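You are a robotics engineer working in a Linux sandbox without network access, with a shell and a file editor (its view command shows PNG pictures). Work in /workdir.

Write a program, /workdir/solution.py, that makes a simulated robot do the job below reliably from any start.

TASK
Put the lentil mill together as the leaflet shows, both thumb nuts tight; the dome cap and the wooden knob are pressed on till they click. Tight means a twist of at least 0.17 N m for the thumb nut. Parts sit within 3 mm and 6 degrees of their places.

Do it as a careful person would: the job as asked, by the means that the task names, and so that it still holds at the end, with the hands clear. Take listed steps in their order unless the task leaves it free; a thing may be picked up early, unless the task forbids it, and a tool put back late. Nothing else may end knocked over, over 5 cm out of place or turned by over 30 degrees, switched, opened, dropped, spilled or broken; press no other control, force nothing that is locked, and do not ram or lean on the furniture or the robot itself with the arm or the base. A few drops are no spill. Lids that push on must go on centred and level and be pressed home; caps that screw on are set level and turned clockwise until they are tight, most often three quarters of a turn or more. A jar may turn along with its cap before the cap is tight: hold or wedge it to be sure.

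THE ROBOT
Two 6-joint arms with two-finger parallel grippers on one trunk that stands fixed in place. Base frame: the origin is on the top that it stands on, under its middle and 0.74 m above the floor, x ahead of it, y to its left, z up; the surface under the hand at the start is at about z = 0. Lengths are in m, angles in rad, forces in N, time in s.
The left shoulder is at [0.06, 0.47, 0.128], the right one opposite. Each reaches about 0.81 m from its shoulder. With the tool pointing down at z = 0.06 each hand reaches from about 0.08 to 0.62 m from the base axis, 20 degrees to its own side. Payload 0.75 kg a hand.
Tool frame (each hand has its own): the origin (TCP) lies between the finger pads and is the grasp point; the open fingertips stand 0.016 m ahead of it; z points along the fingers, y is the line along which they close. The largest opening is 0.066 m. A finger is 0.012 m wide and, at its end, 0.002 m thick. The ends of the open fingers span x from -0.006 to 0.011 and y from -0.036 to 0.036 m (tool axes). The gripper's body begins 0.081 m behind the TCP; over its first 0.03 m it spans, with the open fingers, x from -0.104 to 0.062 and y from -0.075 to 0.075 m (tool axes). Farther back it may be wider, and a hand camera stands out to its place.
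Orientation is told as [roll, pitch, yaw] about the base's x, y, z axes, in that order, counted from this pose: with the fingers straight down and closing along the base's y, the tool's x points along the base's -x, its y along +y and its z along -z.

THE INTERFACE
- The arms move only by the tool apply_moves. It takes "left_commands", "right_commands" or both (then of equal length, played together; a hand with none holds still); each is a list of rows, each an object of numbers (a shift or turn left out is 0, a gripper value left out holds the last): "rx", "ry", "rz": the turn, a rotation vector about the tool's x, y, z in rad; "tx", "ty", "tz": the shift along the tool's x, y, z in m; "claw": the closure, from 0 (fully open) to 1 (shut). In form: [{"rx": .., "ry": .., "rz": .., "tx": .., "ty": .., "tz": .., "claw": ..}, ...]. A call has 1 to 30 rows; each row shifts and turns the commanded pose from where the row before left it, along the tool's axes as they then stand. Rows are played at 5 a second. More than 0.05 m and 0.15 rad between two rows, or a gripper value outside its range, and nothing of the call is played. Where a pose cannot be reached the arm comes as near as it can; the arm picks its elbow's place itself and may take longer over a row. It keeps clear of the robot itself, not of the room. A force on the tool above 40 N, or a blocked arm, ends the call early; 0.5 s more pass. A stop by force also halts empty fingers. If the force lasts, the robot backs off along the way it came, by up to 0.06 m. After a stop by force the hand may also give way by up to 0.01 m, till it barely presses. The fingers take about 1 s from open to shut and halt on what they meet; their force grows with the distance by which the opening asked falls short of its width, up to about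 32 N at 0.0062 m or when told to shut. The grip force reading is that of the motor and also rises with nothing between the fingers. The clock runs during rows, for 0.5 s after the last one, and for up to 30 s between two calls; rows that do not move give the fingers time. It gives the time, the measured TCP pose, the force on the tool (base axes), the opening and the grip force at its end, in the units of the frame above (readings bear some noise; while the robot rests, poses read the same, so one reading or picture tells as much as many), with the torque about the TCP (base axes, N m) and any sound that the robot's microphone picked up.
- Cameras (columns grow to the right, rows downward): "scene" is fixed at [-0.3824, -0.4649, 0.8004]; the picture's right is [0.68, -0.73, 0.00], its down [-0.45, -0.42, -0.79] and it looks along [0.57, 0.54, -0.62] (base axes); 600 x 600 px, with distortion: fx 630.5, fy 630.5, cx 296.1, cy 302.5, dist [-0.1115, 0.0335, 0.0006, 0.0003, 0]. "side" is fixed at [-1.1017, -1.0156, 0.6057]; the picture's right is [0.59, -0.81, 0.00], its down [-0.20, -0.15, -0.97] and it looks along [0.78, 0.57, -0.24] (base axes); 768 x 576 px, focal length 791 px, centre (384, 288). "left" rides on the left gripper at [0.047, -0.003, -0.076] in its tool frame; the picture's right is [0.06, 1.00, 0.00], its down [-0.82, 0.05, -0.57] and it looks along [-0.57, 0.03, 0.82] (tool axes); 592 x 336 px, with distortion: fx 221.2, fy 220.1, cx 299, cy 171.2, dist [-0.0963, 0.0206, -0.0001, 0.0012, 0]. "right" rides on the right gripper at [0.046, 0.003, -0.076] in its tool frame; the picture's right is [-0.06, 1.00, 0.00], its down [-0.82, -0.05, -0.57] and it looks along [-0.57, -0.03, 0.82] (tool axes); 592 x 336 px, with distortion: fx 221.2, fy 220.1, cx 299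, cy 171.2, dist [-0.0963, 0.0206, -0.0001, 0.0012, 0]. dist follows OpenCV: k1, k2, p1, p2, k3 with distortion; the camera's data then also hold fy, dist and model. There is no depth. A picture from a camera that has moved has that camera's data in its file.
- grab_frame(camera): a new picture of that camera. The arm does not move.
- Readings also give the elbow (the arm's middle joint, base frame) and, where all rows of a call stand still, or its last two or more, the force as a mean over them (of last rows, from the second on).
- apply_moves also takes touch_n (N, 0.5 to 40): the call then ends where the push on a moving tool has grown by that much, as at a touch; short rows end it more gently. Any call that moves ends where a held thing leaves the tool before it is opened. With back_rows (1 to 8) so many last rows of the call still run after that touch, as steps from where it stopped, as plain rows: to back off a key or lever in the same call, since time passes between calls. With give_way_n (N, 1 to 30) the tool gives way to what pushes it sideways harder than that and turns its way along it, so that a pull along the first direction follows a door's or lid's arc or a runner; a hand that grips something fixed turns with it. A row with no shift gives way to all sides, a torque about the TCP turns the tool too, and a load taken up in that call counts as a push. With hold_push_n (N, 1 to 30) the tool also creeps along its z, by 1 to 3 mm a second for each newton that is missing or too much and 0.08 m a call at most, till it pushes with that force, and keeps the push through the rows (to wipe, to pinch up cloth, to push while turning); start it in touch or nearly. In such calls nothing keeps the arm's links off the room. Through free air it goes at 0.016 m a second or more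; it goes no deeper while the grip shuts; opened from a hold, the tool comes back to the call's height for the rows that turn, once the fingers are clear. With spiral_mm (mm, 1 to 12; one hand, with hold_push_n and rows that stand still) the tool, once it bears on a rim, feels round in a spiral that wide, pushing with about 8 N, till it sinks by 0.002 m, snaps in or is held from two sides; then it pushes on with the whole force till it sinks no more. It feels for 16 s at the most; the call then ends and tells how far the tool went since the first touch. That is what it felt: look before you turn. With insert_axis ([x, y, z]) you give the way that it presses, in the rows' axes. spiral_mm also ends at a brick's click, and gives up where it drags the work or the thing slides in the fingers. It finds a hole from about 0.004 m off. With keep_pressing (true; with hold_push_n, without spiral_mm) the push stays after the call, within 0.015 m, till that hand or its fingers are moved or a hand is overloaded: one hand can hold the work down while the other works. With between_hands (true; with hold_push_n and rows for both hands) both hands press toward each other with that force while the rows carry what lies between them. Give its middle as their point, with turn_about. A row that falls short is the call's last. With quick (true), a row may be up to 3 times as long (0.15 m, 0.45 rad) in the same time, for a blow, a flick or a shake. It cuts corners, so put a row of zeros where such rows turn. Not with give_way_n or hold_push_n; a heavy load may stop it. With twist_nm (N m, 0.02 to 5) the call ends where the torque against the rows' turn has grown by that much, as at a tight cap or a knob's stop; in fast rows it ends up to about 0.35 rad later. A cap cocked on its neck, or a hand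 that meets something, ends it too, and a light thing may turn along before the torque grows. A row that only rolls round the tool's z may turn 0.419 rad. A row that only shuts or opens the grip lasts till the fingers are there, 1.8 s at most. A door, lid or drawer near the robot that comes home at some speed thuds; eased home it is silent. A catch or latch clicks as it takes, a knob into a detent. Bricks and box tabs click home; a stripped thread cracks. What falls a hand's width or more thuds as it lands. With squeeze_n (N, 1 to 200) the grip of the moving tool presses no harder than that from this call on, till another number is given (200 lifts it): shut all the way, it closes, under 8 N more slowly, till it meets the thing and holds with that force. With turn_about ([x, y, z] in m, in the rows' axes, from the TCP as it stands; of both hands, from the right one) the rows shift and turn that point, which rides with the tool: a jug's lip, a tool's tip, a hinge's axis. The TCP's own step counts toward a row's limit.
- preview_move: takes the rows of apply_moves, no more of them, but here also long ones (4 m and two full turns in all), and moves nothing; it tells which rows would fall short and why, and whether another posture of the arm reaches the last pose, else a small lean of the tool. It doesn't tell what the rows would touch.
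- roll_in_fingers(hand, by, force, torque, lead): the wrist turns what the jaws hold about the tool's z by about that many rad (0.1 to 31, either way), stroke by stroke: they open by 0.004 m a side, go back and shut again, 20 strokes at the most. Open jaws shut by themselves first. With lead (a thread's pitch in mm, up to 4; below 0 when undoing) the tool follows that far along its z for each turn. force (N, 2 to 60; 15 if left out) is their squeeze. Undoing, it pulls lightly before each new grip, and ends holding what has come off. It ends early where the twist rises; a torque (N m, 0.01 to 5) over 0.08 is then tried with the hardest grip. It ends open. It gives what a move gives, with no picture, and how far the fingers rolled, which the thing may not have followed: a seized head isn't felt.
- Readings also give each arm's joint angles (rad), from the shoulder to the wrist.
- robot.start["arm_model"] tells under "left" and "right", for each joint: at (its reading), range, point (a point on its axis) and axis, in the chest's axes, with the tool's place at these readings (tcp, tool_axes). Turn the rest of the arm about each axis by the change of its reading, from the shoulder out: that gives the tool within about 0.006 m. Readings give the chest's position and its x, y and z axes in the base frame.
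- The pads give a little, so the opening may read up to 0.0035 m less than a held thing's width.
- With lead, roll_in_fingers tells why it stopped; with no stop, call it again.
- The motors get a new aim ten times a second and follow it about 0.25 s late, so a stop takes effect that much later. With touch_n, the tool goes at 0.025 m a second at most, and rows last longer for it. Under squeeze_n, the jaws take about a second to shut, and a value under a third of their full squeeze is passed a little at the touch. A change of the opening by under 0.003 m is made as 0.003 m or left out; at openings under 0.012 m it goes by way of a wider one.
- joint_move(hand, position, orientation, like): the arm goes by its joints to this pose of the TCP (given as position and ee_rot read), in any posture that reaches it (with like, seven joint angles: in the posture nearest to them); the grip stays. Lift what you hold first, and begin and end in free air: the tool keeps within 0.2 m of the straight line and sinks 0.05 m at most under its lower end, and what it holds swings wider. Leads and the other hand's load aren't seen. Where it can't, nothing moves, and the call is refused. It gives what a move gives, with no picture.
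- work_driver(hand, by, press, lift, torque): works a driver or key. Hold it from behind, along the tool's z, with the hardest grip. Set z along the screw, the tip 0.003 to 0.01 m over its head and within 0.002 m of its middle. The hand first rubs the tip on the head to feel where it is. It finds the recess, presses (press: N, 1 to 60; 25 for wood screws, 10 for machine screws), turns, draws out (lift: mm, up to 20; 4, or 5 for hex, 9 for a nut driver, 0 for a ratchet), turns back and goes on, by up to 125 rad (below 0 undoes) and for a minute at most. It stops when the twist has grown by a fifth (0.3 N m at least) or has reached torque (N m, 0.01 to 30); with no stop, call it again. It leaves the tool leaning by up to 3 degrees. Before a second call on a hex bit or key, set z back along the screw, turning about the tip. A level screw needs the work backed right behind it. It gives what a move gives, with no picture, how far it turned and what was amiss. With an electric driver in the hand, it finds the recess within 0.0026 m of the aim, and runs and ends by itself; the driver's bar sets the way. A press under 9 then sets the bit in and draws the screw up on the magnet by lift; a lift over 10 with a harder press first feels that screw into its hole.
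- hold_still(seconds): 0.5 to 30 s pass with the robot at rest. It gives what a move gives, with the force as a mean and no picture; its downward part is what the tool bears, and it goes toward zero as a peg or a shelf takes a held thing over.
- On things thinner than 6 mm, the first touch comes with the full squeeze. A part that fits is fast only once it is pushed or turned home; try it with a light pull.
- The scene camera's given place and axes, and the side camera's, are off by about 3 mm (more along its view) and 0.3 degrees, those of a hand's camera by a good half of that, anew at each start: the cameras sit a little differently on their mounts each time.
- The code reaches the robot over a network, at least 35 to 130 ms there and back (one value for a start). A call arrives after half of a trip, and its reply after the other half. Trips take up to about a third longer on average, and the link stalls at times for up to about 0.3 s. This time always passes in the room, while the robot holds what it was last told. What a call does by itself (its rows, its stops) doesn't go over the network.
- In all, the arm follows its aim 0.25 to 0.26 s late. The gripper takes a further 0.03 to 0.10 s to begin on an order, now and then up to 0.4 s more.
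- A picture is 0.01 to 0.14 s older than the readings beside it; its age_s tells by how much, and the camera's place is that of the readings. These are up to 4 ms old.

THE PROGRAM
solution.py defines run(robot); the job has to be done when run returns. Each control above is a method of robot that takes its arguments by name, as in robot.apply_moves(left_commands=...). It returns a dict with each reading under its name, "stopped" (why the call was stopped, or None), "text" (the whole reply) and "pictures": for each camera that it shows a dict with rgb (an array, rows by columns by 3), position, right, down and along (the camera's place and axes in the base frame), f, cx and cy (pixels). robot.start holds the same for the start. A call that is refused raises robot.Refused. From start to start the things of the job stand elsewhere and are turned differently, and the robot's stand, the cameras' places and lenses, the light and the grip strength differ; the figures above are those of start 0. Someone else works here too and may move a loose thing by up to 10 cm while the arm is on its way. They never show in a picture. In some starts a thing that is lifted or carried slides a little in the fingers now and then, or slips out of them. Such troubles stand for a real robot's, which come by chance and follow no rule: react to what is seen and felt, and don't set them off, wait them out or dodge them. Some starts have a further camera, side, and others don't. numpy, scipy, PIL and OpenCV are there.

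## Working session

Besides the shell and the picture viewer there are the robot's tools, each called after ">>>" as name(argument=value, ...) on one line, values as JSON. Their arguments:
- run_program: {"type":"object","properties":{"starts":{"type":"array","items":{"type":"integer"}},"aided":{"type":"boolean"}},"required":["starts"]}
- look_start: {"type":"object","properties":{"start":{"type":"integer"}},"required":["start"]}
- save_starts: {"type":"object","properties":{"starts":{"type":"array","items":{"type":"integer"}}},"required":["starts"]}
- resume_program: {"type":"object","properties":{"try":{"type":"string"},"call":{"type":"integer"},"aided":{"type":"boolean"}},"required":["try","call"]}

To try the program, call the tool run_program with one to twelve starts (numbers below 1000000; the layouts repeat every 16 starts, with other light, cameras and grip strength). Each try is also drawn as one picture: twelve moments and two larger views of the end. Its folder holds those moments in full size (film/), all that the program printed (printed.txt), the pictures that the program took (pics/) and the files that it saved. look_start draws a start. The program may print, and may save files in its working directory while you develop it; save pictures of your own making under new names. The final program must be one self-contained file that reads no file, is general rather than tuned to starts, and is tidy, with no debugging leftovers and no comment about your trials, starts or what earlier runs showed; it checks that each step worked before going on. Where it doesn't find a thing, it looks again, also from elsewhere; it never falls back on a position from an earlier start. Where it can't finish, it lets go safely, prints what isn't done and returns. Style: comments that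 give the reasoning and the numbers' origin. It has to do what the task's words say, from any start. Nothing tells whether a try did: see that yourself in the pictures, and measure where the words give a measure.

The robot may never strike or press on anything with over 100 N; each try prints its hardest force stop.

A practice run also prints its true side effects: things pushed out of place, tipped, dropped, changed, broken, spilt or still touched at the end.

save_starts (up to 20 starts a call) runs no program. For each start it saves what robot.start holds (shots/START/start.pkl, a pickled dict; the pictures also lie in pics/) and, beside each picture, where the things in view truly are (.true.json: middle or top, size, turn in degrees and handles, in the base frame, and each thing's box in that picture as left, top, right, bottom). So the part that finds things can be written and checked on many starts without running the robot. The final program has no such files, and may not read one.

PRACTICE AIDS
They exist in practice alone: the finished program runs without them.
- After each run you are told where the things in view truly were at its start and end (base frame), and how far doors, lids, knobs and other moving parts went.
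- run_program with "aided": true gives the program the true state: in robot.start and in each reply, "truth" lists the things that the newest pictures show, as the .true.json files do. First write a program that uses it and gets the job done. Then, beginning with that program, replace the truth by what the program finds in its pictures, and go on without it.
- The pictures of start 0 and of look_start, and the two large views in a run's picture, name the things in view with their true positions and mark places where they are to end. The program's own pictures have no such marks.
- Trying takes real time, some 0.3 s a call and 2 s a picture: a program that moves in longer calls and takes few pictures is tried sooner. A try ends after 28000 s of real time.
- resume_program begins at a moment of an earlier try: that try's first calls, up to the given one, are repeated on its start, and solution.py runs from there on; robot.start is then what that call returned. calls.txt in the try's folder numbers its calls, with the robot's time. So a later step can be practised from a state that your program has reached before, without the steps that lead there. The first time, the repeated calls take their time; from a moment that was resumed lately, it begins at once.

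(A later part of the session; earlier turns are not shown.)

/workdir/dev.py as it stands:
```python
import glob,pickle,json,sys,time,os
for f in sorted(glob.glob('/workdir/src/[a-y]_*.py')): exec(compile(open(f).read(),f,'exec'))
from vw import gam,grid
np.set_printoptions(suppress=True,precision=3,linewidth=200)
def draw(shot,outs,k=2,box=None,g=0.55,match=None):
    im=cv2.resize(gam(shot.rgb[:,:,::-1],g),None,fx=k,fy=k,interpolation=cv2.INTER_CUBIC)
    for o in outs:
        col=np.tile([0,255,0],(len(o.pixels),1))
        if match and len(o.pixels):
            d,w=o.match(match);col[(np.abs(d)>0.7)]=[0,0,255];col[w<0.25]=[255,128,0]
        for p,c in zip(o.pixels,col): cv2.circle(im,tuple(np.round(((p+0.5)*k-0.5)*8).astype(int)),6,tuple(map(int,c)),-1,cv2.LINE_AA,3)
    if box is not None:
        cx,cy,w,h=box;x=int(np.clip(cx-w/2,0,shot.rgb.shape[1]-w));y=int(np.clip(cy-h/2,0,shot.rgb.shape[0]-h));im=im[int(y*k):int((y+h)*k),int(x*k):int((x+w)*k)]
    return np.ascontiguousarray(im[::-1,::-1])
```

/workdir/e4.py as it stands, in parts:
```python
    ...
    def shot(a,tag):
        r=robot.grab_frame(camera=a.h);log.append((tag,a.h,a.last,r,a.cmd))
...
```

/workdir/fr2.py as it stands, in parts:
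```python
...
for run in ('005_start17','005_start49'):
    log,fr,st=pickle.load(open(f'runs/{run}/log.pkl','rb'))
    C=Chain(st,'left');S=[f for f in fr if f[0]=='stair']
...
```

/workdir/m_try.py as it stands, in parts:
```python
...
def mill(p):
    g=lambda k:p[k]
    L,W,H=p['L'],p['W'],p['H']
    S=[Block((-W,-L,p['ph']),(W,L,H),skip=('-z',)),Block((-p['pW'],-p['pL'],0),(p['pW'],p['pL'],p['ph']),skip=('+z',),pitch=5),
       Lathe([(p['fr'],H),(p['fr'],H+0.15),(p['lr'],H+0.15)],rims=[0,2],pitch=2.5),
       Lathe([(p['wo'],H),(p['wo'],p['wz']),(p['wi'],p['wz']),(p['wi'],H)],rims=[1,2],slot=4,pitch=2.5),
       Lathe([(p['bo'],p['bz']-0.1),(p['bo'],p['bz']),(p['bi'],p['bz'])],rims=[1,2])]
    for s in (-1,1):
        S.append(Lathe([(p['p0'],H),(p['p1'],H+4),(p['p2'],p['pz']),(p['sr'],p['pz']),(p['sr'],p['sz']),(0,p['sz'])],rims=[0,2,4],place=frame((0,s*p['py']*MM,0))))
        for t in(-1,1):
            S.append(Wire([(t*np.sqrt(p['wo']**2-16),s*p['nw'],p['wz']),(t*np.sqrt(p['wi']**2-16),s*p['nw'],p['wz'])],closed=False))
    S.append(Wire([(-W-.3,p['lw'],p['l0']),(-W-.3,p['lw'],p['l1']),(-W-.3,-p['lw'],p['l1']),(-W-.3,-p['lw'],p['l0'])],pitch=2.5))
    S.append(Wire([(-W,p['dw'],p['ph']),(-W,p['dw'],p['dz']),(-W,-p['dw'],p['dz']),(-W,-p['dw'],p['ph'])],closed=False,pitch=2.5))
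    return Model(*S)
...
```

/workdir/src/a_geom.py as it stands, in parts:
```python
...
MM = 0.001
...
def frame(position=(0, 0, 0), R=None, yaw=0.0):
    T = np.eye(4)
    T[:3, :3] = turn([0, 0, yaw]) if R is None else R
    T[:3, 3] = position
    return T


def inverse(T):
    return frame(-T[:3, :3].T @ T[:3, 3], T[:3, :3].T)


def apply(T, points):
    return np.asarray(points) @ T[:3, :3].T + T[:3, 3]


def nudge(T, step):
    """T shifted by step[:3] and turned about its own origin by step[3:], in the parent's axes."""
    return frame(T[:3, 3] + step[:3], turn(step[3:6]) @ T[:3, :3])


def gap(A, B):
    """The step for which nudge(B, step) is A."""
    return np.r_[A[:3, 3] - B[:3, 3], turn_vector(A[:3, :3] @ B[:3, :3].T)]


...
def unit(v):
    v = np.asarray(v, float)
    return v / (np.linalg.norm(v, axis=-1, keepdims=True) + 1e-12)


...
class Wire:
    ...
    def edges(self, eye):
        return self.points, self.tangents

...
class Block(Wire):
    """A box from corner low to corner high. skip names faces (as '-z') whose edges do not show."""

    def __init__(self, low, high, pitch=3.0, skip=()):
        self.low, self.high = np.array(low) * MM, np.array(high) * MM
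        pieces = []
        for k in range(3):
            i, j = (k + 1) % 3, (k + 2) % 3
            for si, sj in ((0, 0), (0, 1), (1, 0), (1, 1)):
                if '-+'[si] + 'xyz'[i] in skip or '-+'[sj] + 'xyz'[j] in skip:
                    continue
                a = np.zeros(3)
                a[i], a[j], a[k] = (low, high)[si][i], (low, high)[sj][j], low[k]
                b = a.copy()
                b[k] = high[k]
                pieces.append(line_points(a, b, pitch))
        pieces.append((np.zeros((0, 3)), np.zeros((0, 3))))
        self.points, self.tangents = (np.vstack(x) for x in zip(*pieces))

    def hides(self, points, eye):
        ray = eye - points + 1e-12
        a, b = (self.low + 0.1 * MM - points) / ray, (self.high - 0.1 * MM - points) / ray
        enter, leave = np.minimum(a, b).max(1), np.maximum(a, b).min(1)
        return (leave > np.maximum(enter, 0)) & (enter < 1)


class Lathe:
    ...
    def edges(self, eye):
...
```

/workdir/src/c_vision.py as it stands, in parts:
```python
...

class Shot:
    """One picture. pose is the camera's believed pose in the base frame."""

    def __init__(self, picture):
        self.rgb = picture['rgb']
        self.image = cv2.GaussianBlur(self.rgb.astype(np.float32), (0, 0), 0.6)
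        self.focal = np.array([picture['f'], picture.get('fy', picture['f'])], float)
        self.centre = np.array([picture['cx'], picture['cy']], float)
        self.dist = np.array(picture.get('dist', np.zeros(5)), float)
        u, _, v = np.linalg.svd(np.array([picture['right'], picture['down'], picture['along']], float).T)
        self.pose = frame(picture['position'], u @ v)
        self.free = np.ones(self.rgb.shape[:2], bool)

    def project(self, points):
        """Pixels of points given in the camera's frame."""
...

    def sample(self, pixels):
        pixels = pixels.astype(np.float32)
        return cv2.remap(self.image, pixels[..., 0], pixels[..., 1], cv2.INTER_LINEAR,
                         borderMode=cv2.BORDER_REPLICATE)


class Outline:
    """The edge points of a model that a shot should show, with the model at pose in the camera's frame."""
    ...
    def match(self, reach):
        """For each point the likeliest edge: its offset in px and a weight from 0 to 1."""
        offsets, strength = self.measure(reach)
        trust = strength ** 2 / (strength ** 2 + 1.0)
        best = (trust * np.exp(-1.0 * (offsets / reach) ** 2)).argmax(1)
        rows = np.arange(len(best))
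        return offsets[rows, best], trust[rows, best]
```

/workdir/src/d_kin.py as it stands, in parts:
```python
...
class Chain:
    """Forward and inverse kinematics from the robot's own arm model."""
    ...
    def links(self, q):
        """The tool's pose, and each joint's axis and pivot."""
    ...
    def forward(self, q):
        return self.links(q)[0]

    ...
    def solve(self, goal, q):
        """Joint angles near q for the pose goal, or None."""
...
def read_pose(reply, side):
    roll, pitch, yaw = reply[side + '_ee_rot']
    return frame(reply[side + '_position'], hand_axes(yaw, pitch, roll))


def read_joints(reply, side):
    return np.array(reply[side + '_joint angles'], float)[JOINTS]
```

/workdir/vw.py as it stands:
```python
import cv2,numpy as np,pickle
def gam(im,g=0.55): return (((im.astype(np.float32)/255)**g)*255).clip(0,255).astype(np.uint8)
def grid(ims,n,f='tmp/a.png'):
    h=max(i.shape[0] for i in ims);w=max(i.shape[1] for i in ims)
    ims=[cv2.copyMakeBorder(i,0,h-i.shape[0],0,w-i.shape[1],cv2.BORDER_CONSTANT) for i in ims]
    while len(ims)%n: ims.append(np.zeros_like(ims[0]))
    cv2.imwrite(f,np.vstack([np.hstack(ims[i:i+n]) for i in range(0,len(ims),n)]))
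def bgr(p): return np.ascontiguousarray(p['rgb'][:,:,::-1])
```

View /workdir/tmp/a.png

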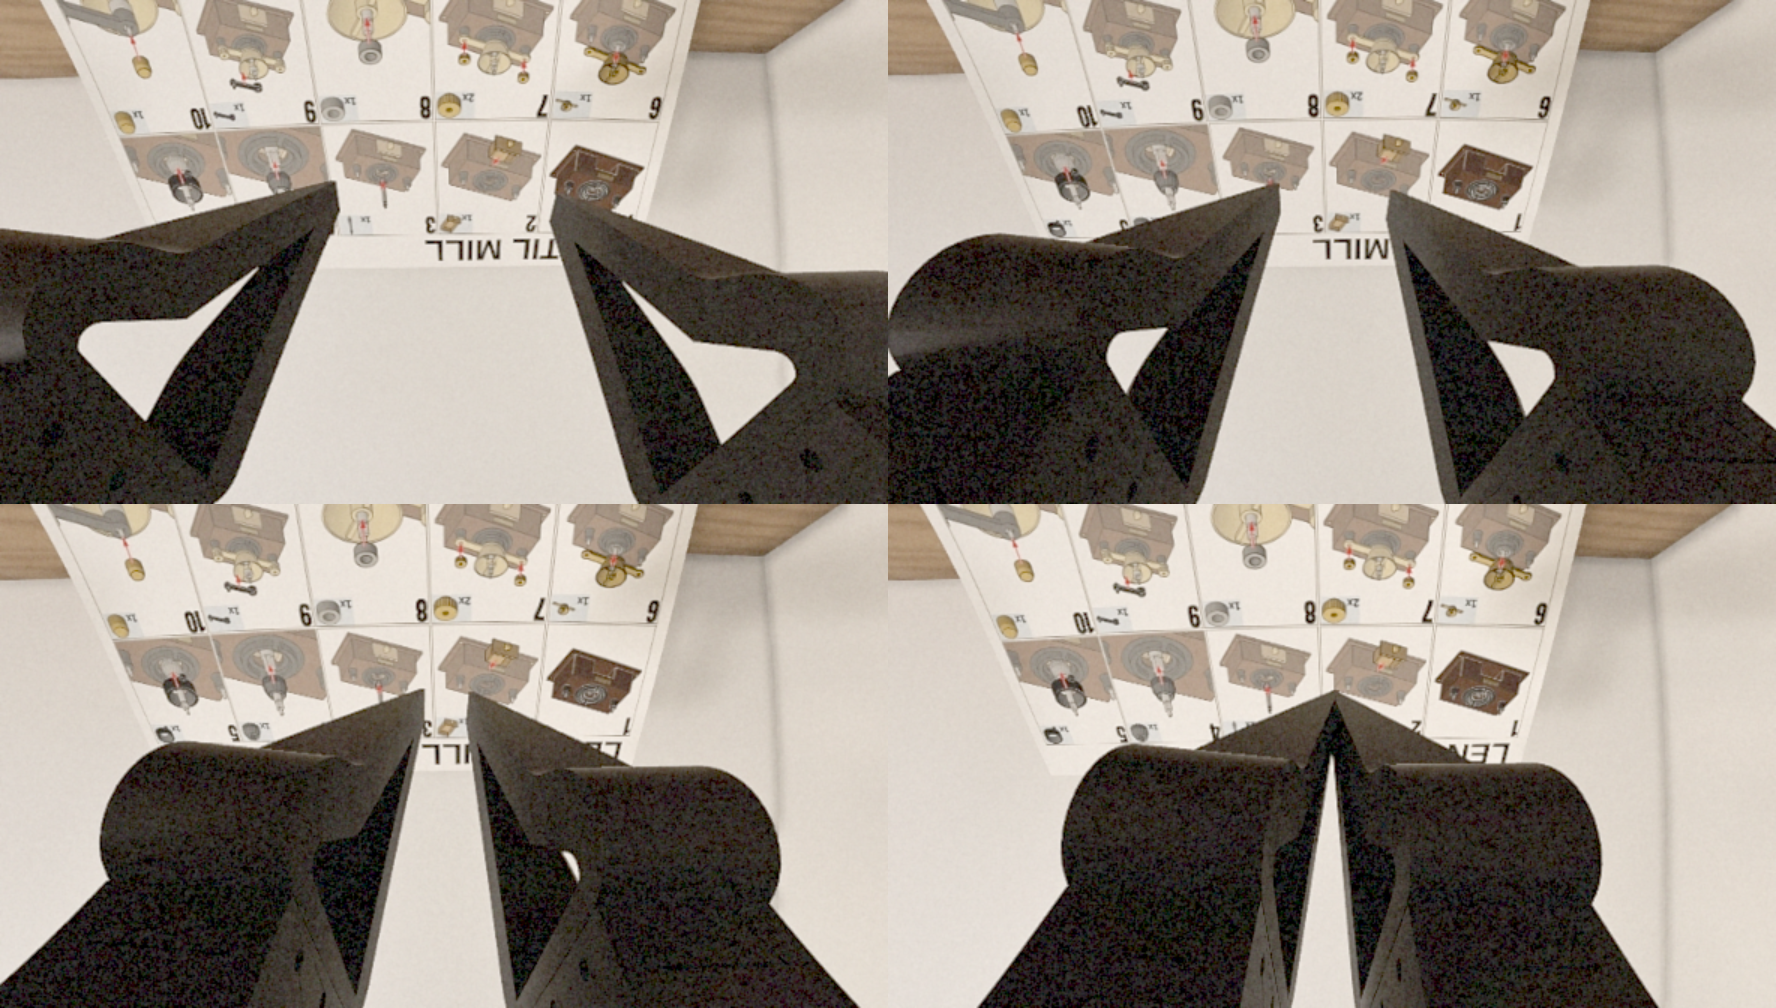

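```bash
cd /workdir; cat > fing1.py <<'E'
from dev import *
from scipy.optimize import minimize
from scipy.ndimage import binary_fill_holes
log,fr,st=pickle.load(open('runs/005_start17/log.pkl','rb'))
F=[l for l in log if l[0]=='finger']
D=[]
for l in F:
    s=Shot(l[3]['pictures']['left']);TC=inverse(s.pose)@read_pose(l[2],'left')
    m=(cv2.GaussianBlur(s.rgb.max(2),(0,0),1)<60).astype(np.uint8);m=cv2.morphologyEx(m,cv2.MORPH_OPEN,np.ones((3,3)))
    n,lab=cv2.connectedComponents(m);m=np.isin(lab,[x for x in np.unique(lab[-3]) if x])
    D.append((s,TC,l[2]['left_opening'],m))
def tri(obs):
    from scipy.optimize import least_squares
    def f(p): return np.concatenate([D[i][0].project(apply(D[i][1],np.array([p[0],sg*(p[1]+D[i][2]*500),p[2]])*MM))-np.array(uv) for i,sg,uv in obs])
    r=least_squares(f,[0,0,0]);return r.x.round(1),np.abs(r.fun).max().round(1)
o=lambda i,sg,u,v:(i,sg,((u-(888 if i in(2,6) else 0)+.5)/1.5-.5,(v-(504 if i>3 else 0)+.5)/1.5-.5))
print('tip top',tri([o(0,-1,335,181),o(0,1,556,193),o(2,-1,1278,185),o(2,1,1390,191),o(4,-1,423,690),o(4,1,470,693)]))
print('tip low',tri([o(0,-1,338,213),o(0,1,552,226),o(2,-1,1280,215),o(2,1,1387,222),o(4,-1,424,722),o(4,1,468,724)]))
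print('knuckle',tri([o(2,-1,1000,234),o(2,1,1655,267),o(4,-1,180,743),o(4,1,700,768),o(6,-1,1135,745),o(6,1,1530,765)]))
print('waist',tri([o(2,1,1741,401),o(4,-1,108,882),o(4,1,772,906),o(6,-1,1069,884),o(6,1,1592,905)]))
print('bump',tri([o(0,-1,185,253),o(0,1,700,278),o(2,-1,1180,258),o(2,1,1485,273),o(4,-1,360,765),o(4,1,532,773)]))
pickle.dump(D,open('tmp/fingD.pkl','wb')) if 0 else None
def mask(V,s,TC,op,k=1):
    m=np.zeros((336//k,592//k),np.uint8)
    for sg in(-1,1):
        for v in V:
            P=v*[1,sg,1]*MM+[0,sg*op/2,0]
            i,j=np.triu_indices(len(P),1);t=np.linspace(0,1,5)[:,None,None]
            uv=s.project(apply(TC,(P[i]*t+P[j]*(1-t)).reshape(-1,3)))/k
            cv2.fillConvexPoly(m,cv2.convexHull((uv*8).astype(np.int32)),1,8,3)
    return m>0
V0=[np.array([[6,0,16],[-6,0,16],[-14,2,-55],[14,3,-55],[14,35,-45],[-14,35,-55]],float),np.array([[20,8,-48],[20,45,-48],[5,60,-55],[-15,45,-70],[-15,10,-66]],float)]
def unpack(x): return [x[:18].reshape(6,3),x[18:].reshape(5,3)]
T=[binary_fill_holes(np.pad(d[3],((0,0),(0,0)))) for d in D]
def cost(x):
    c=0
    for d,t in zip(D,T):
        m=mask(unpack(x),*d[:3]);w=1
        c+=(m&~t)[:,130:470].sum()*.7+(m&~t).sum()*.3+4*(t&~m).sum()
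    return c+0.5*np.sum((x-x0)**2)
x0=np.concatenate([v.ravel() for v in V0]);x=x0.copy();best=cost(x);rng=np.random.default_rng(0)
for it in range(9000):
    y=x.copy();k=rng.integers(11)*3;y[k:k+3]+=rng.normal(0,1,3)*rng.choice([0.3,1,4]);c=cost(y)
    if c<best: x,best=y,c
print(best,[v.round(1).tolist() for v in unpack(x)])
ims=[]
for i in (0,2,4,6):
    d=D[i];im=gam(d[0].rgb[:,:,::-1]);c,_=cv2.findContours(mask(unpack(x),*d[:3]).astype(np.uint8),cv2.RETR_LIST,1);im=np.ascontiguousarray(im);cv2.drawContours(im,c,-1,(0,255,0));ims.append(im)
grid(ims,2)
E
time python3 fing1.py
```

```text
tip top (array([ 6.9,  0.6, 17.1]), np.float64(1.0))
tip low (array([-2. ,  0.2, 13.4]), np.float64(0.8))
knuckle (array([ 25.7,  24. , -45.6]), np.float64(11.0))
waist (array([ 19.4,  25.2, -60.2]), np.float64(6.5))
bump (array([ 18.3,   6.1, -38.3]), np.float64(4.0))
22413.56212796383 [[[8.2, -1.7, 17.1], [-4.0, 1.1, 13.6], [-26.6, 6.9, -59.7], [14.5, 3.1, -55.0], [17.9, 32.3, -44.2], [-14.1, 34.9, -57.6]], [[23.9, 8.0, -43.8], [25.4, 31.8, -45.1], [-2.2, 51.4, -50.7], [8.2, 33.8, -72.1], [-15.1, 10.0, -66.0]]]
real	0m28.440s
user	0m28.512s
sys	0m0.076s
```

View /workdir/tmp/a.png

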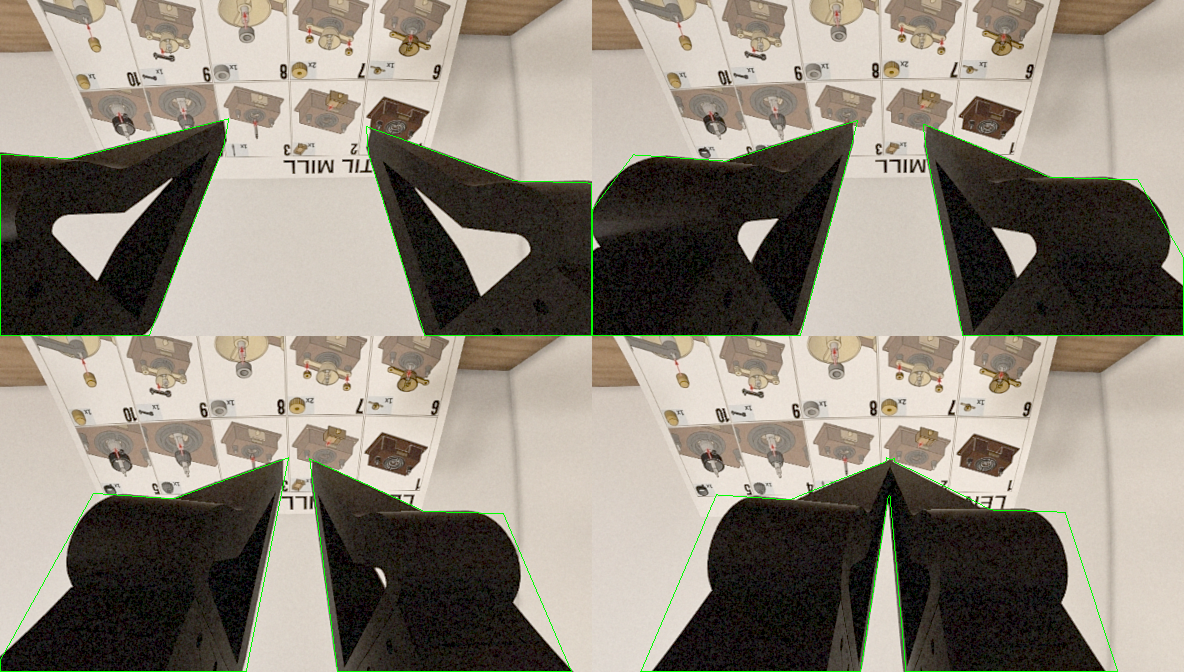

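```bash
cd /workdir; python3 - <<'E'
s=open('src/a_geom.py').read()
s=s.replace('''    """A box from corner low to corner high. skip names faces (as '-z') whose edges do not show."""

    def __init__(self, low, high, pitch=3.0, skip=()):
        self.low, self.high = np.array(low) * MM, np.array(high) * MM
''','''    """A box from corner low to corner high.

    skip names faces (as '-z') whose edges do not show. What lies within bore
    of the z axis stands in a well, and is not hidden by the box.
    """

    def __init__(self, low, high, pitch=3.0, skip=(), bore=0.0):
        self.low, self.high, self.bore = np.array(low) * MM, np.array(high) * MM, bore * MM
''')
s=s.replace("return (leave > np.maximum(enter, 0)) & (enter < 1)","return (leave > np.maximum(enter, 0)) & (enter < 1) & (np.hypot(*points.T[:2]) >= self.bore)")
open('src/a_geom.py','w').write(s)
s=open('src/c_vision.py').read()
s=s.replace('''    def sample(self, pixels):''','''    def mask_fingers(self, tool, opening):
        """Marks what the fingers cover; tool is the tool's pose in the camera's frame."""
        covered = np.zeros(self.free.shape, np.uint8)
        s = np.linspace(0, 1, 5)[:, None, None]
        for side in (-1, 1):
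            for hull in FINGER_HULLS:
                corners = np.array(hull) * [MM, side * MM, MM] + [0, side * opening / 2, 0]
                i, j = np.triu_indices(len(corners), 1)
                pixels = self.project(apply(tool, (corners[i] * s + corners[j] * (1 - s)).reshape(-1, 3)))
                cv2.fillConvexPoly(covered, cv2.convexHull(np.round(pixels).astype(np.int32)), 1)
        self.free = cv2.dilate(covered, np.ones((5, 5), np.uint8)) == 0

    def directions(self, blur):
        """Edge strength (0 to 1) times the cosine and sine of twice the edge normal's angle."""
        if blur not in self.fields:
            gx, gy = (cv2.Sobel(self.image, cv2.CV_32F, *d, scale=0.125) for d in ((1, 0), (0, 1)))
            xx, yy, xy = (gx * gx).sum(2), (gy * gy).sum(2), (gx * gy).sum(2)
            floor = (2.5 + 0.045 * np.linalg.norm(self.image, axis=2)) ** 2
            field = np.dstack([xx - yy, 2 * xy]) * (self.free / (xx + yy + floor))[..., None]
            self.fields[blur] = cv2.GaussianBlur(field.astype(np.float32), (0, 0), blur)
        return self.fields[blur]

    def sample(self, pixels):''')
s=s.replace("        self.free = np.ones(self.rgb.shape[:2], bool)\n","        self.free = np.ones(self.rgb.shape[:2], bool)\n        self.fields = {}\n")
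s=s.replace('''class Shot:''','''# Two convex hulls (blade, knuckle) that cover a finger as its camera sees it:
# mm in the tool's frame, y counted outward from the finger's inner face.
FINGER_HULLS = ([(8, -0.5, 17), (-4, 0.5, 13.6), (-26.6, 6.9, -59.7), (14.5, 3, -55), (18, 32, -44), (-14, 35, -58)],
                [(24, 8, -44), (25.4, 32, -45), (-2, 51, -51), (8, 34, -72), (-15, 10, -66)])


class Shot:''',1)
s+='''
    def slide(self, reach, blur=0.8):
        """How well the points lie on like-directed edges, for every shift of up to reach px."""
        field = cv2.copyMakeBorder(self.shot.directions(blur), reach, reach, reach, reach, cv2.BORDER_CONSTANT)
        nx, ny = self.normals.T
        wanted = np.c_[nx * nx - ny * ny, 2 * nx * ny].astype(np.float32)
        cells = np.round(self.pixels).astype(int)
        low, high = cells.min(0), cells.max(0) + 1
        stencil = np.zeros((high[1] - low[1], high[0] - low[0], 2), np.float32)
        np.add.at(stencil, (cells[:, 1] - low[1], cells[:, 0] - low[0]), wanted)
        patch = field[low[1]:high[1] + 2 * reach, low[0]:high[0] + 2 * reach]
        return cv2.matchTemplate(patch, stencil, cv2.TM_CCORR) / len(cells)


def pose_rows(outline, pose):
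    """How far each edge point moves across its edge (px) with nudge(pose, step)."""
    arms = outline.points @ pose[:3, :3].T
    seen = arms + pose[:3, 3]
    base = outline.shot.project(seen)
    shift = np.stack([((outline.shot.project(seen + 1e-5 * e) - base) * outline.normals).sum(1)
                      for e in np.eye(3)], 1) / 1e-5
    return np.hstack([shift, np.cross(arms, shift)])
'''
open('src/c_vision.py','w').write(s)
E
cat >> dev.py <<'E'
def load_shots(run,tags,side=None):
    d=pickle.load(open(f'runs/{run}/log.pkl','rb'));log=d if isinstance(d,list) else d[0];out=[]
    for l in log:
        if l[0] in tags and (side is None or l[1]==side):
            s=Shot(l[3]['pictures'][l[1]]);s.tool=read_pose(l[2],l[1]);s.q=read_joints(l[2],l[1]);s.side=l[1];s.run=run;s.tag=l[0];s.opening=l[2][l[1]+'_opening'];s.reply=l[2];s.cmd=l[4] if len(l)==5 else None
            s.mask_fingers(inverse(s.pose)@s.tool,s.opening);out.append(s)
    return out
def rel(o,pose,pose2): return ((o.shot.project(apply(pose2,o.points))-o.pixels)*o.normals).sum(1)
def simple_fit(s,M,pose,prior=(0.02,0.1),reaches=(6,4,3,2,2),others=()):
    p0=pose;W=np.diag([1/prior[0]**2]*3+[1/prior[1]**2]*3) if len(prior)==2 else prior
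    for reach in reaches:
        o=Outline(s,M,pose,others)
        if len(o.points)<10: return pose,0,o
        d,w=o.match(reach);J=pose_rows(o,pose);x=np.zeros(6);g=gap(pose,p0)
        for sc in (reach,reach/2,reach/4):
            ww=w/(1+((d-J@x)/sc)**2)**2
            x=np.linalg.solve(J.T@(J*ww[:,None])+W,J.T@(ww*d)-W@g)
        pose=nudge(pose,x)
    o=Outline(s,M,pose,others);d,w=o.match(2)
    return pose,float(np.mean(w*np.exp(-(d/0.7)**2))),o
def coarse(s,M,pose,reach=45,rolls=(0,),depths=(1,)):
    best=(-1,pose)
    for r in rolls:
      for k in depths:
        p=nudge(pose,np.r_[pose[:3,3]*(k-1),unit(pose[:3,3])*r]);o=Outline(s,M,p)
        if len(o.points)<10: continue
        m=o.slide(reach,1.2);j,i=np.unravel_index(m.argmax(),m.shape)
        if m[j,i]>best[0]:
            J=pose_rows(o,p)[:,:3];d=o.normals@np.array([i-reach,j-reach]);t=np.linalg.solve(J.T@J+1e9*np.outer(unit(p[:3,3]),unit(p[:3,3])),J.T@d)
            best=(m[j,i],nudge(p,np.r_[t,0,0,0]))
    return best[1],best[0]
def bundle(shots,poses,build,P,free,reach=2,iters=3,sig=2.0,prior=None):
    """poses: model in camera frame, each free; prior(i)->(pose0,W)"""
    P=dict(P);P0=dict(P)
    for it in range(iters):
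        M=build(P);Ms=[build({**P,k:P[k]+1e-3}) for k in free];n=len(free);H=np.eye(n)/sig**2;b=-np.array([P[k]-P0[k] for k in free])/sig**2;keep=[]
        for i,(s,pose) in enumerate(zip(shots,poses)):
            o=Outline(s,M,pose);d,w=o.match(reach);w=w/(1+(d/(reach/3))**2)**2;J=pose_rows(o,pose);eye=inverse(pose)[:3,3];n0=len(M.edges(eye)[0])
            K=np.zeros((len(d),n))
            for j,m in enumerate(Ms):
                e=m.edges(eye)[0]
                if len(e)==n0: K[:,j]=((s.project(apply(pose,e[o.index]))-o.pixels)*o.normals).sum(1)/1e-3
            K[np.abs(K)>30]=0
            p0,W=prior(i) if prior else (pose,np.diag([1e4]*3+[100.]*3))
            A=np.linalg.inv(J.T@(J*w[:,None])+W);B=J.T@(K*w[:,None]);c=J.T@(w*d)-W@gap(pose,p0)
            H+=K.T@(K*w[:,None])-B.T@A@B;b+=K.T@(w*d)-B.T@A@c;keep.append((A,B,c))
        x=np.linalg.solve(H,b)
        for k,v in zip(free,x): P[k]+=v
        poses=[nudge(p,A@(c-B@x)) for p,(A,B,c) in zip(poses,keep)]
    return P,poses,dict(zip(free,np.sqrt(np.diag(np.linalg.inv(H)))))
E
sed -i "s/skip=('-z',)),Block/skip=('-z',),bore=20),Block/; s/Lathe(\[(p\['fr'\],H),(p\['fr'\],H+0.15),(p\['lr'\],H+0.15)\],rims=\[0,2\]/Lathe([(p['fr'],H),(p['lr'],H),(p['lr'],H-20)],rims=[0,1]/" m_try.py
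cat > m_fit.py <<'E'
from m_try import *
shots=load_shots('003_start1',('mill','milltop','millfront'))+load_shots('004_start1',('mill',))
for r in ('005_start17','005_start33','005_start49'): shots+=load_shots(r,('mill','stair'))
M=mill(P);T=frame((0.355,0.08,0),yaw=0.03);poses=[];sc=[]
t=time.time()
for s in shots:
    p,c=coarse(s,M,inverse(s.pose)@T,rolls=(-0.06,0,0.06),depths=(0.93,1,1.07));p,c2,o=simple_fit(s,M,p);poses.append(p);sc.append(c2)
print(time.time()-t,len(shots),np.round(sc,2))
for rnd,reach in enumerate((4,3,2)):
    good=[i for i in range(len(shots)) if sc[i]>np.percentile(sc,25)][::2 if rnd<2 else 1]
    P,pp,sd=bundle([shots[i] for i in good],[poses[i] for i in good],mill,P,[k for k in P if k not in('py','H')],reach=reach,iters=3)
    for i,p in zip(good,pp): poses[i]=p
    M=mill(P);print({k:round(v,2) for k,v in P.items()})
    for i,s in enumerate(shots):
        a=simple_fit(s,M,poses[i]);b=a
        if a[1]<0.45: b=simple_fit(s,M,coarse(s,M,inverse(s.pose)@T,rolls=(-0.06,0,0.06),depths=(0.93,1,1.07))[0])
        poses[i],sc[i],_=max(a,b,key=lambda x:x[1])
print(np.round(sc,2));print({k:round(v,2) for k,v in sd.items()})
pickle.dump((P,poses,sc),open('tmp/mill.pkl','wb'))
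grid([draw(shots[i],[Outline(shots[i],M,poses[i])],1.5,match=2) for i in (2,5,10,60)],2)
E
sed -i 's/P\[k\]+=v/P[k]=float(P[k]+v)/' dev.py; time python3 m_fit.py | sed 's/np.float64//g'
```

```text
18.296433448791504 178 [0.28 0.38 0.3  0.34 0.26 0.23 0.32 0.29 0.25 0.3  0.47 0.29 0.33 0.32 0.28 0.34 0.25 0.22 0.29 0.31 0.33 0.29 0.27 0.29 0.33 0.34 0.33 0.3  0.27 0.33 0.32 0.32 0.35 0.32 0.39 0.36 0.32 0.34 0.32
 0.38 0.31 0.3  0.32 0.3  0.26 0.34 0.31 0.3  0.29 0.34 0.29 0.32 0.32 0.26 0.33 0.39 0.45 0.34 0.41 0.39 0.36 0.29 0.36 0.34 0.31 0.31 0.35 0.33 0.42 0.37 0.46 0.46 0.35 0.4  0.45 0.37 0.31 0.39
 0.32 0.36 0.3  0.24 0.24 0.22 0.25 0.36 0.37 0.36 0.28 0.36 0.33 0.43 0.23 0.34 0.35 0.28 0.34 0.35 0.36 0.38 0.28 0.27 0.42 0.2  0.32 0.29 0.26 0.33 0.29 0.18 0.26 0.2  0.29 0.25 0.25 0.25 0.26
 0.24 0.26 0.28 0.37 0.29 0.24 0.33 0.41 0.23 0.31 0.35 0.33 0.3  0.33 0.32 0.4  0.25 0.28 0.39 0.16 0.34 0.28 0.18 0.3  0.28 0.15 0.21 0.22 0.33 0.33 0.3  0.31 0.31 0.3  0.32 0.34 0.32 0.37 0.32
 0.31 0.31 0.25 0.3  0.34 0.22 0.31 0.29 0.3  0.34 0.29 0.22 0.32 0.24 0.26 0.23 0.28 0.34 0.31 0.24 0.26 0.23]
{'L': 88.01, 'W': 49.33, 'H': 64, 'ph': 8.0, 'pW': 59.02, 'pL': 98.48, 'fr': 40.4, 'lr': 17.6, 'wo': 32.02, 'wi': 24.75, 'wz': 72.02, 'bo': 8.67, 'bi': 5.04, 'bz': 55.24, 'p0': 10.14, 'p1': 9.17, 'p2': 8.21, 'pz': 84.13, 'sr': 2.81, 'sz': 101.96, 'py': 70, 'nw': 4.67, 'lw': 21.85, 'l0': 47.39, 'l1': 60.06, 'dw': 28.24, 'dz': 39.9}
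{'L': 88.92, 'W': 50.55, 'H': 64, 'ph': 8.0, 'pW': 60.05, 'pL': 99.1, 'fr': 40.94, 'lr': 17.4, 'wo': 32.27, 'wi': 25.39, 'wz': 71.92, 'bo': 8.8, 'bi': 5.18, 'bz': 54.64, 'p0': 10.35, 'p1': 9.01, 'p2': 8.52, 'pz': 83.83, 'sr': 2.76, 'sz': 102.3, 'py': 70, 'nw': 4.89, 'lw': 21.83, 'l0': 47.57, 'l1': 59.86, 'dw': 28.93, 'dz': 39.95}
{'L': 89.97, 'W': 51.41, 'H': 64, 'ph': 8.0, 'pW': 60.94, 'pL': 100.59, 'fr': 41.51, 'lr': 17.63, 'wo': 32.66, 'wi': 25.81, 'wz': 71.88, 'bo': 8.93, 'bi': 5.27, 'bz': 54.22, 'p0': 10.57, 'p1': 8.92, 'p2': 8.76, 'pz': 83.9, 'sr': 2.81, 'sz': 102.96, 'py': 70, 'nw': 4.97, 'lw': 22.14, 'l0': 47.48, 'l1': 59.99, 'dw': 29.53, 'dz': 39.88}
[0.6  0.66 0.64 0.7  0.75 0.55 0.66 0.63 0.58 0.66 0.62 0.56 0.63 0.64 0.6  0.65 0.63 0.61 0.59 0.64 0.58 0.67 0.63 0.6  0.65 0.65 0.56 0.62 0.63 0.54 0.68 0.61 0.65 0.58 0.72 0.65 0.58 0.61 0.61
 0.6  0.61 0.65 0.59 0.61 0.63 0.63 0.63 0.66 0.6  0.64 0.62 0.69 0.7  0.69 0.59 0.57 0.63 0.65 0.67 0.73 0.58 0.56 0.7  0.62 0.55 0.69 0.53 0.73 0.67 0.57 0.63 0.65 0.57 0.61 0.64 0.59 0.54 0.56
 0.68 0.61 0.59 0.57 0.57 0.56 0.6  0.62 0.64 0.67 0.66 0.62 0.59 0.63 0.62 0.6  0.63 0.64 0.69 0.58 0.56 0.65 0.57 0.57 0.62 0.67 0.66 0.62 0.67 0.67 0.66 0.66 0.55 0.62 0.64 0.59 0.59 0.58 0.57
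 0.61 0.61 0.66 0.67 0.66 0.61 0.6  0.62 0.62 0.61 0.64 0.65 0.7  0.58 0.56 0.67 0.55 0.57 0.62 0.64 0.66 0.6  0.66 0.68 0.67 0.67 0.65 0.62 0.58 0.59 0.49 0.49 0.52 0.55 0.57 0.61 0.64 0.62 0.57
 0.55 0.54 0.55 0.54 0.56 0.58 0.64 0.5  0.5  0.6  0.5  0.49 0.51 0.59 0.59 0.53 0.61 0.61 0.58 0.59 0.6  0.54]
{'L': (0.04), 'W': (0.02), 'ph': (2.0), 'pW': (0.07), 'pL': (0.14), 'fr': (0.01), 'lr': (0.01), 'wo': (0.01), 'wi': (0.01), 'wz': (0.03), 'bo': (0.01), 'bi': (0.02), 'bz': (0.04), 'p0': (0.02), 'p1': (0.04), 'p2': (0.02), 'pz': (0.04), 'sr': (0.02), 'sz': (0.08), 'nw': (0.03), 'lw': (0.1), 'l0': (0.12), 'l1': (0.11), 'dw': (0.2), 'dz': (0.13)}
real	0m56.498s
user	0m55.629s
sys	0m0.972s
```

View /workdir/tmp/a.png

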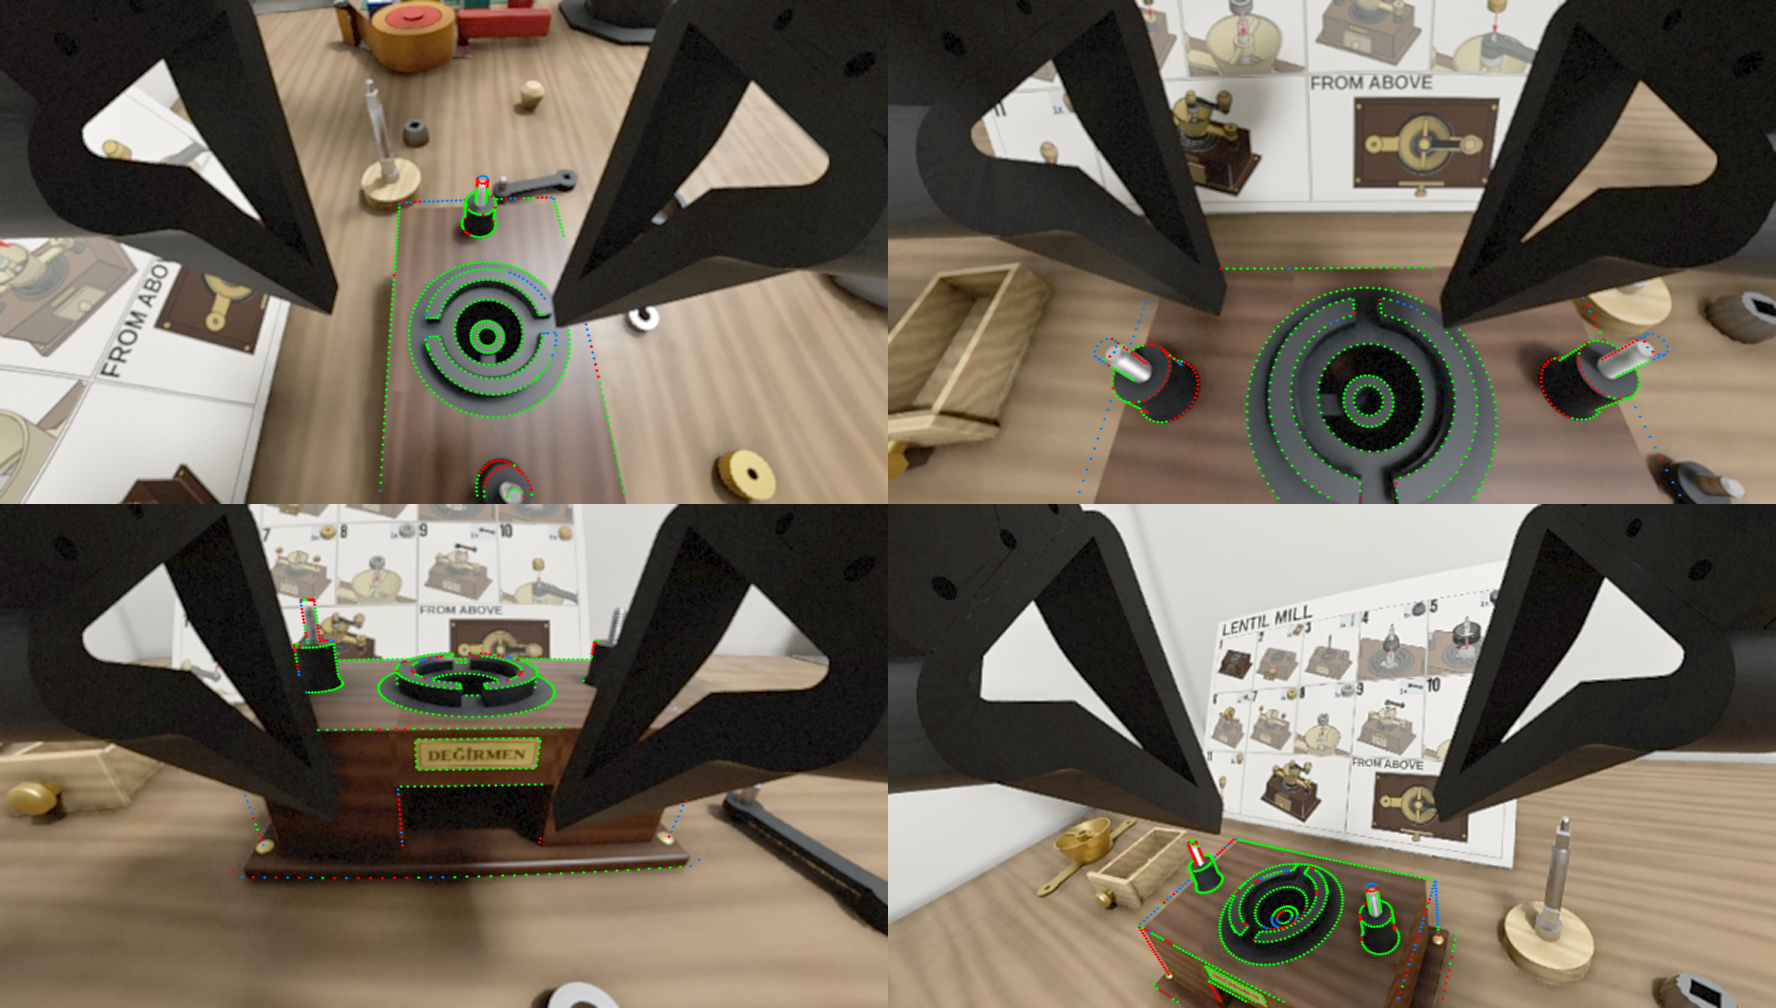

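```bash
cd /workdir; cat > m_fit2.py <<'E'
from m_try import *
shots=load_shots('003_start1',('mill','milltop','millfront'))+load_shots('004_start1',('mill',))
for r in ('005_start17','005_start33','005_start49'): shots+=load_shots(r,('mill','stair'))
if __name__=='__main__':
  P,poses,sc=pickle.load(open('tmp/mill.pkl','rb'))
  P.update(L=85,sz=100,py=71,pL=96,dw=28)
  for rnd,reach in enumerate((4,3,2,2)):
    good=list(range(len(shots)))[::2 if rnd<3 else 1]
    P,pp,sd=bundle([shots[i] for i in good],[poses[i] for i in good],mill,P,[k for k in P if k not in('fr','H')],reach=reach,iters=4)
    for i,p in zip(good,pp): poses[i]=p
    M=mill(P)
    for i,s in enumerate(shots): poses[i],sc[i],_=simple_fit(s,M,poses[i],reaches=(3,2))
    print(np.mean(sc),{k:round(v,2) for k,v in P.items()})
  pickle.dump((P,poses,sc),open('tmp/mill2.pkl','wb'))
  grid([draw(shots[i],[Outline(shots[i],M,poses[i])],1.5,match=2) for i in (2,5,10,60)],2)
E
python3 m_fit2.py
cat > k_fit.py <<'E'
from m_fit2 import *
from scipy.optimize import least_squares
P,poses,sc=pickle.load(open('tmp/mill2.pkl','rb'))
st=pickle.load(open('shots/1/start.pkl','rb'))
for run,side in ((('003_start1','004_start1'),'left'),(('004_start1',),'right'),(('005_start17',),'left'),(('005_start33',),'left'),(('005_start49',),'left')):
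    C=Chain(st,side);I=[i for i,s in enumerate(shots) if s.run in run and s.side==side]
    CT=[inverse(shots[i].tool)@shots[i].pose for i in I];cam=nudge(CT[0],np.mean([gap(c,CT[0]) for c in CT],0))
    Q=[C.solve(shots[i].pose@inverse(cam),shots[i].q) for i in I]
    def grav(q):
        T,ax,pv=C.links(q);tip=T[:3,3]
        ms=[((pv[1]+pv[2])/2,0.8,1),((pv[2]+pv[4])/2,0.75,2),(pv[4]+(tip-pv[4])*0.4,0.65,5)]
        return np.array([sum(np.cross(c-pv[j],[0,0,-9.81*m])@ax[j] for c,m,k in ms if k>=j) for j in range(6)])
    G=[grav(q) for q in Q]
    def res(x,raw=False):
        out=[]
        for i,q,g in zip(I,Q,G):
            T=nudge(C.forward(q+x[:6]+x[6:12]*g),np.zeros(6))@nudge(cam,x[12:18]);M=frame((x[18],x[19],x[20]),yaw=x[21])
            obs=poses[i].copy();obs[:3,3]*=x[22];Tobs=M@inverse(obs)
            # error at the mill's seat
            a=T@obs;e=gap(a@frame((0,0,.064)),M@frame((0,0,.064)));out.append(e*[1e3,1e3,1e3,57.3,57.3,57.3])
        if raw: return np.array(out)
        return np.r_[(np.array(out)/[.7,.7,.7,.3,.3,.3]).ravel(),x[:6]/0.05,x[6:12]/0.02,x[12:15]/0.002,x[15:18]/0.004,x[20]/0.005]
    x=np.zeros(23);x[18:20]=.355,.08;x[22]=1
    r=least_squares(res,x,loss='soft_l1');x=r.x;e=res(x,True)
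    print(run,side,len(I),'\n off deg',np.degrees(x[:6]),'sag deg/Nm',np.degrees(x[6:12]),'\n cam',x[12:15]*1e3,np.degrees(x[15:18]),'mill',x[18:21]*1e3,np.degrees(x[21]),'scale',x[22],'\n res std',e.std(0),'G',np.mean(G,0))
    if run[0]=='005_start17': print(e[:12])
E
python3 k_fit.py
```

```text
0.7020519707851044 {'L': 84.16, 'W': 51.45, 'H': 64, 'ph': 8.0, 'pW': 61.35, 'pL': 96.9, 'fr': 41.51, 'lr': 17.64, 'wo': 32.66, 'wi': 25.78, 'wz': 71.95, 'bo': 8.92, 'bi': 5.26, 'bz': 54.09, 'p0': 10.75, 'p1': 8.65, 'p2': 8.87, 'pz': 84.0, 'sr': 2.85, 'sz': 99.22, 'py': 69.33, 'nw': 4.96, 'lw': 22.07, 'l0': 47.57, 'l1': 60.09, 'dw': 28.89, 'dz': 39.95}
0.7089737247808491 {'L': 84.15, 'W': 51.45, 'H': 64, 'ph': 7.99, 'pW': 61.26, 'pL': 96.83, 'fr': 41.51, 'lr': 17.64, 'wo': 32.66, 'wi': 25.8, 'wz': 71.9, 'bo': 8.92, 'bi': 5.26, 'bz': 54.11, 'p0': 10.75, 'p1': 8.61, 'p2': 8.86, 'pz': 84.01, 'sr': 2.98, 'sz': 98.68, 'py': 69.29, 'nw': 4.95, 'lw': 22.04, 'l0': 47.62, 'l1': 60.09, 'dw': 30.54, 'dz': 39.96}
0.7093907136658522 {'L': 84.15, 'W': 51.45, 'H': 64, 'ph': 7.99, 'pW': 61.21, 'pL': 96.68, 'fr': 41.51, 'lr': 17.64, 'wo': 32.66, 'wi': 25.81, 'wz': 71.87, 'bo': 8.92, 'bi': 5.27, 'bz': 54.13, 'p0': 10.76, 'p1': 8.61, 'p2': 8.85, 'pz': 84.0, 'sr': 3.01, 'sz': 98.52, 'py': 69.3, 'nw': 4.93, 'lw': 22.02, 'l0': 47.65, 'l1': 60.08, 'dw': 30.71, 'dz': 39.95}
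0.7097408898885443 {'L': 84.16, 'W': 51.46, 'H': 64, 'ph': 7.99, 'pW': 61.18, 'pL': 96.61, 'fr': 41.51, 'lr': 17.63, 'wo': 32.66, 'wi': 25.81, 'wz': 71.86, 'bo': 8.92, 'bi': 5.27, 'bz': 54.12, 'p0': 10.75, 'p1': 8.65, 'p2': 8.85, 'pz': 84.0, 'sr': 3.02, 'sz': 98.47, 'py': 69.29, 'nw': 4.94, 'lw': 22.02, 'l0': 47.63, 'l1': 60.07, 'dw': 30.7, 'dz': 39.95}
('003_start1', '004_start1') left 54 
 off deg [ 0.151  0.196  0.166 -3.136 -0.091 -2.165] sag deg/Nm [-0.     0.003 -0.068  0.269  0.135 -0.001] 
 cam [-0.614  1.307  0.771] [-0.268 -0.2    0.   ] mill [351.21   76.099   1.609] 0.6001881644259419 scale 1.0091302922677932 
 res std [0.14  0.209 0.27  0.143 0.122 0.068] G [0.    5.789 2.98  0.036 0.019 0.   ]
('004_start1',) right 25 
 off deg [ 0.003 -0.366  0.349  1.716 -0.043  1.991] sag deg/Nm [ 0.     0.002  0.044  0.01   0.138 -0.   ] 
 cam [-1.105  1.079 -0.836] [ 0.016 -0.128 -0.001] mill [337.257  72.983   1.093] 0.42394508222049865 scale 1.0081944765214543 
 res std [0.14  0.17  0.186 0.087 0.092 0.041] G [ 0.     6.403  3.099 -0.022  0.127  0.   ]
('005_start17',) left 33 
 off deg [ 0.005  0.447 -0.82  -3.246 -0.121 -2.312] sag deg/Nm [ 0.    -0.01   0.18   0.072  0.275  0.   ] 
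 cam [0.85  1.045 0.029] [0.058 0.053 0.001] mill [352.054  77.752   0.924] 0.7633479884090892 scale 1.0110829100134842 
 res std [0.13  0.191 0.175 0.108 0.085 0.608] G [ 0.     6.186  2.984 -0.01  -0.011  0.   ]
[[ 0.059  0.055  0.154  0.063 -0.084  0.064]
 [ 0.023  0.008  0.153  0.09   0.042  0.022]
 [ 0.101 -0.122  0.133  0.089 -0.058  0.034]
 [ 0.145 -0.157  0.127  0.019 -0.03   0.001]
 [-0.041 -0.109  0.11   0.032 -0.053  0.026]
 [ 0.1   -0.074 -0.101 -0.02  -0.039  0.005]
 [-0.108 -0.075  0.045 -0.034 -0.007 -0.01 ]
 [ 0.161 -0.052 -0.012 -0.004  0.022  0.014]
 [ 0.165 -0.026 -0.091  0.022 -0.037 -0.001]
 [ 0.018 -0.201 -0.148  0.04  -0.043  0.021]
 [-0.055  0.106  0.1    0.003 -0.088 -0.006]
 [ 0.025  0.178 -0.385 -0.1   -0.001 -0.04 ]]
('005_start33',) left 33 
 off deg [ 0.001  0.434 -0.334 -3.143 -0.083 -2.121] sag deg/Nm [ 0.    -0.017  0.034  0.306  0.262  0.   ] 
 cam [ 0.88  -0.813 -0.238] [-0.33   0.05   0.019] mill [351.828  76.76    0.687] 0.7616734292622704 scale 1.0102712341057103 
 res std [0.141 0.138 0.164 0.074 0.094 0.041] G [ 0.     6.19   2.983 -0.005 -0.011  0.   ]
('005_start49',) left 33 
 off deg [ 0.002  0.098 -0.925 -3.252 -0.083 -2.133] sag deg/Nm [-0.     0.02   0.26  -0.1   -0.057 -0.   ] 
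 cam [-3.292 -1.164  3.506] [-0.004 -0.045  0.023] mill [351.86   77.276   2.56 ] 0.7643451066966446 scale 1.012543373139778 
 res std [0.122 0.229 0.205 0.106 0.096 0.053] G [ 0.     6.187  2.986 -0.008 -0.009  0.   ]
```

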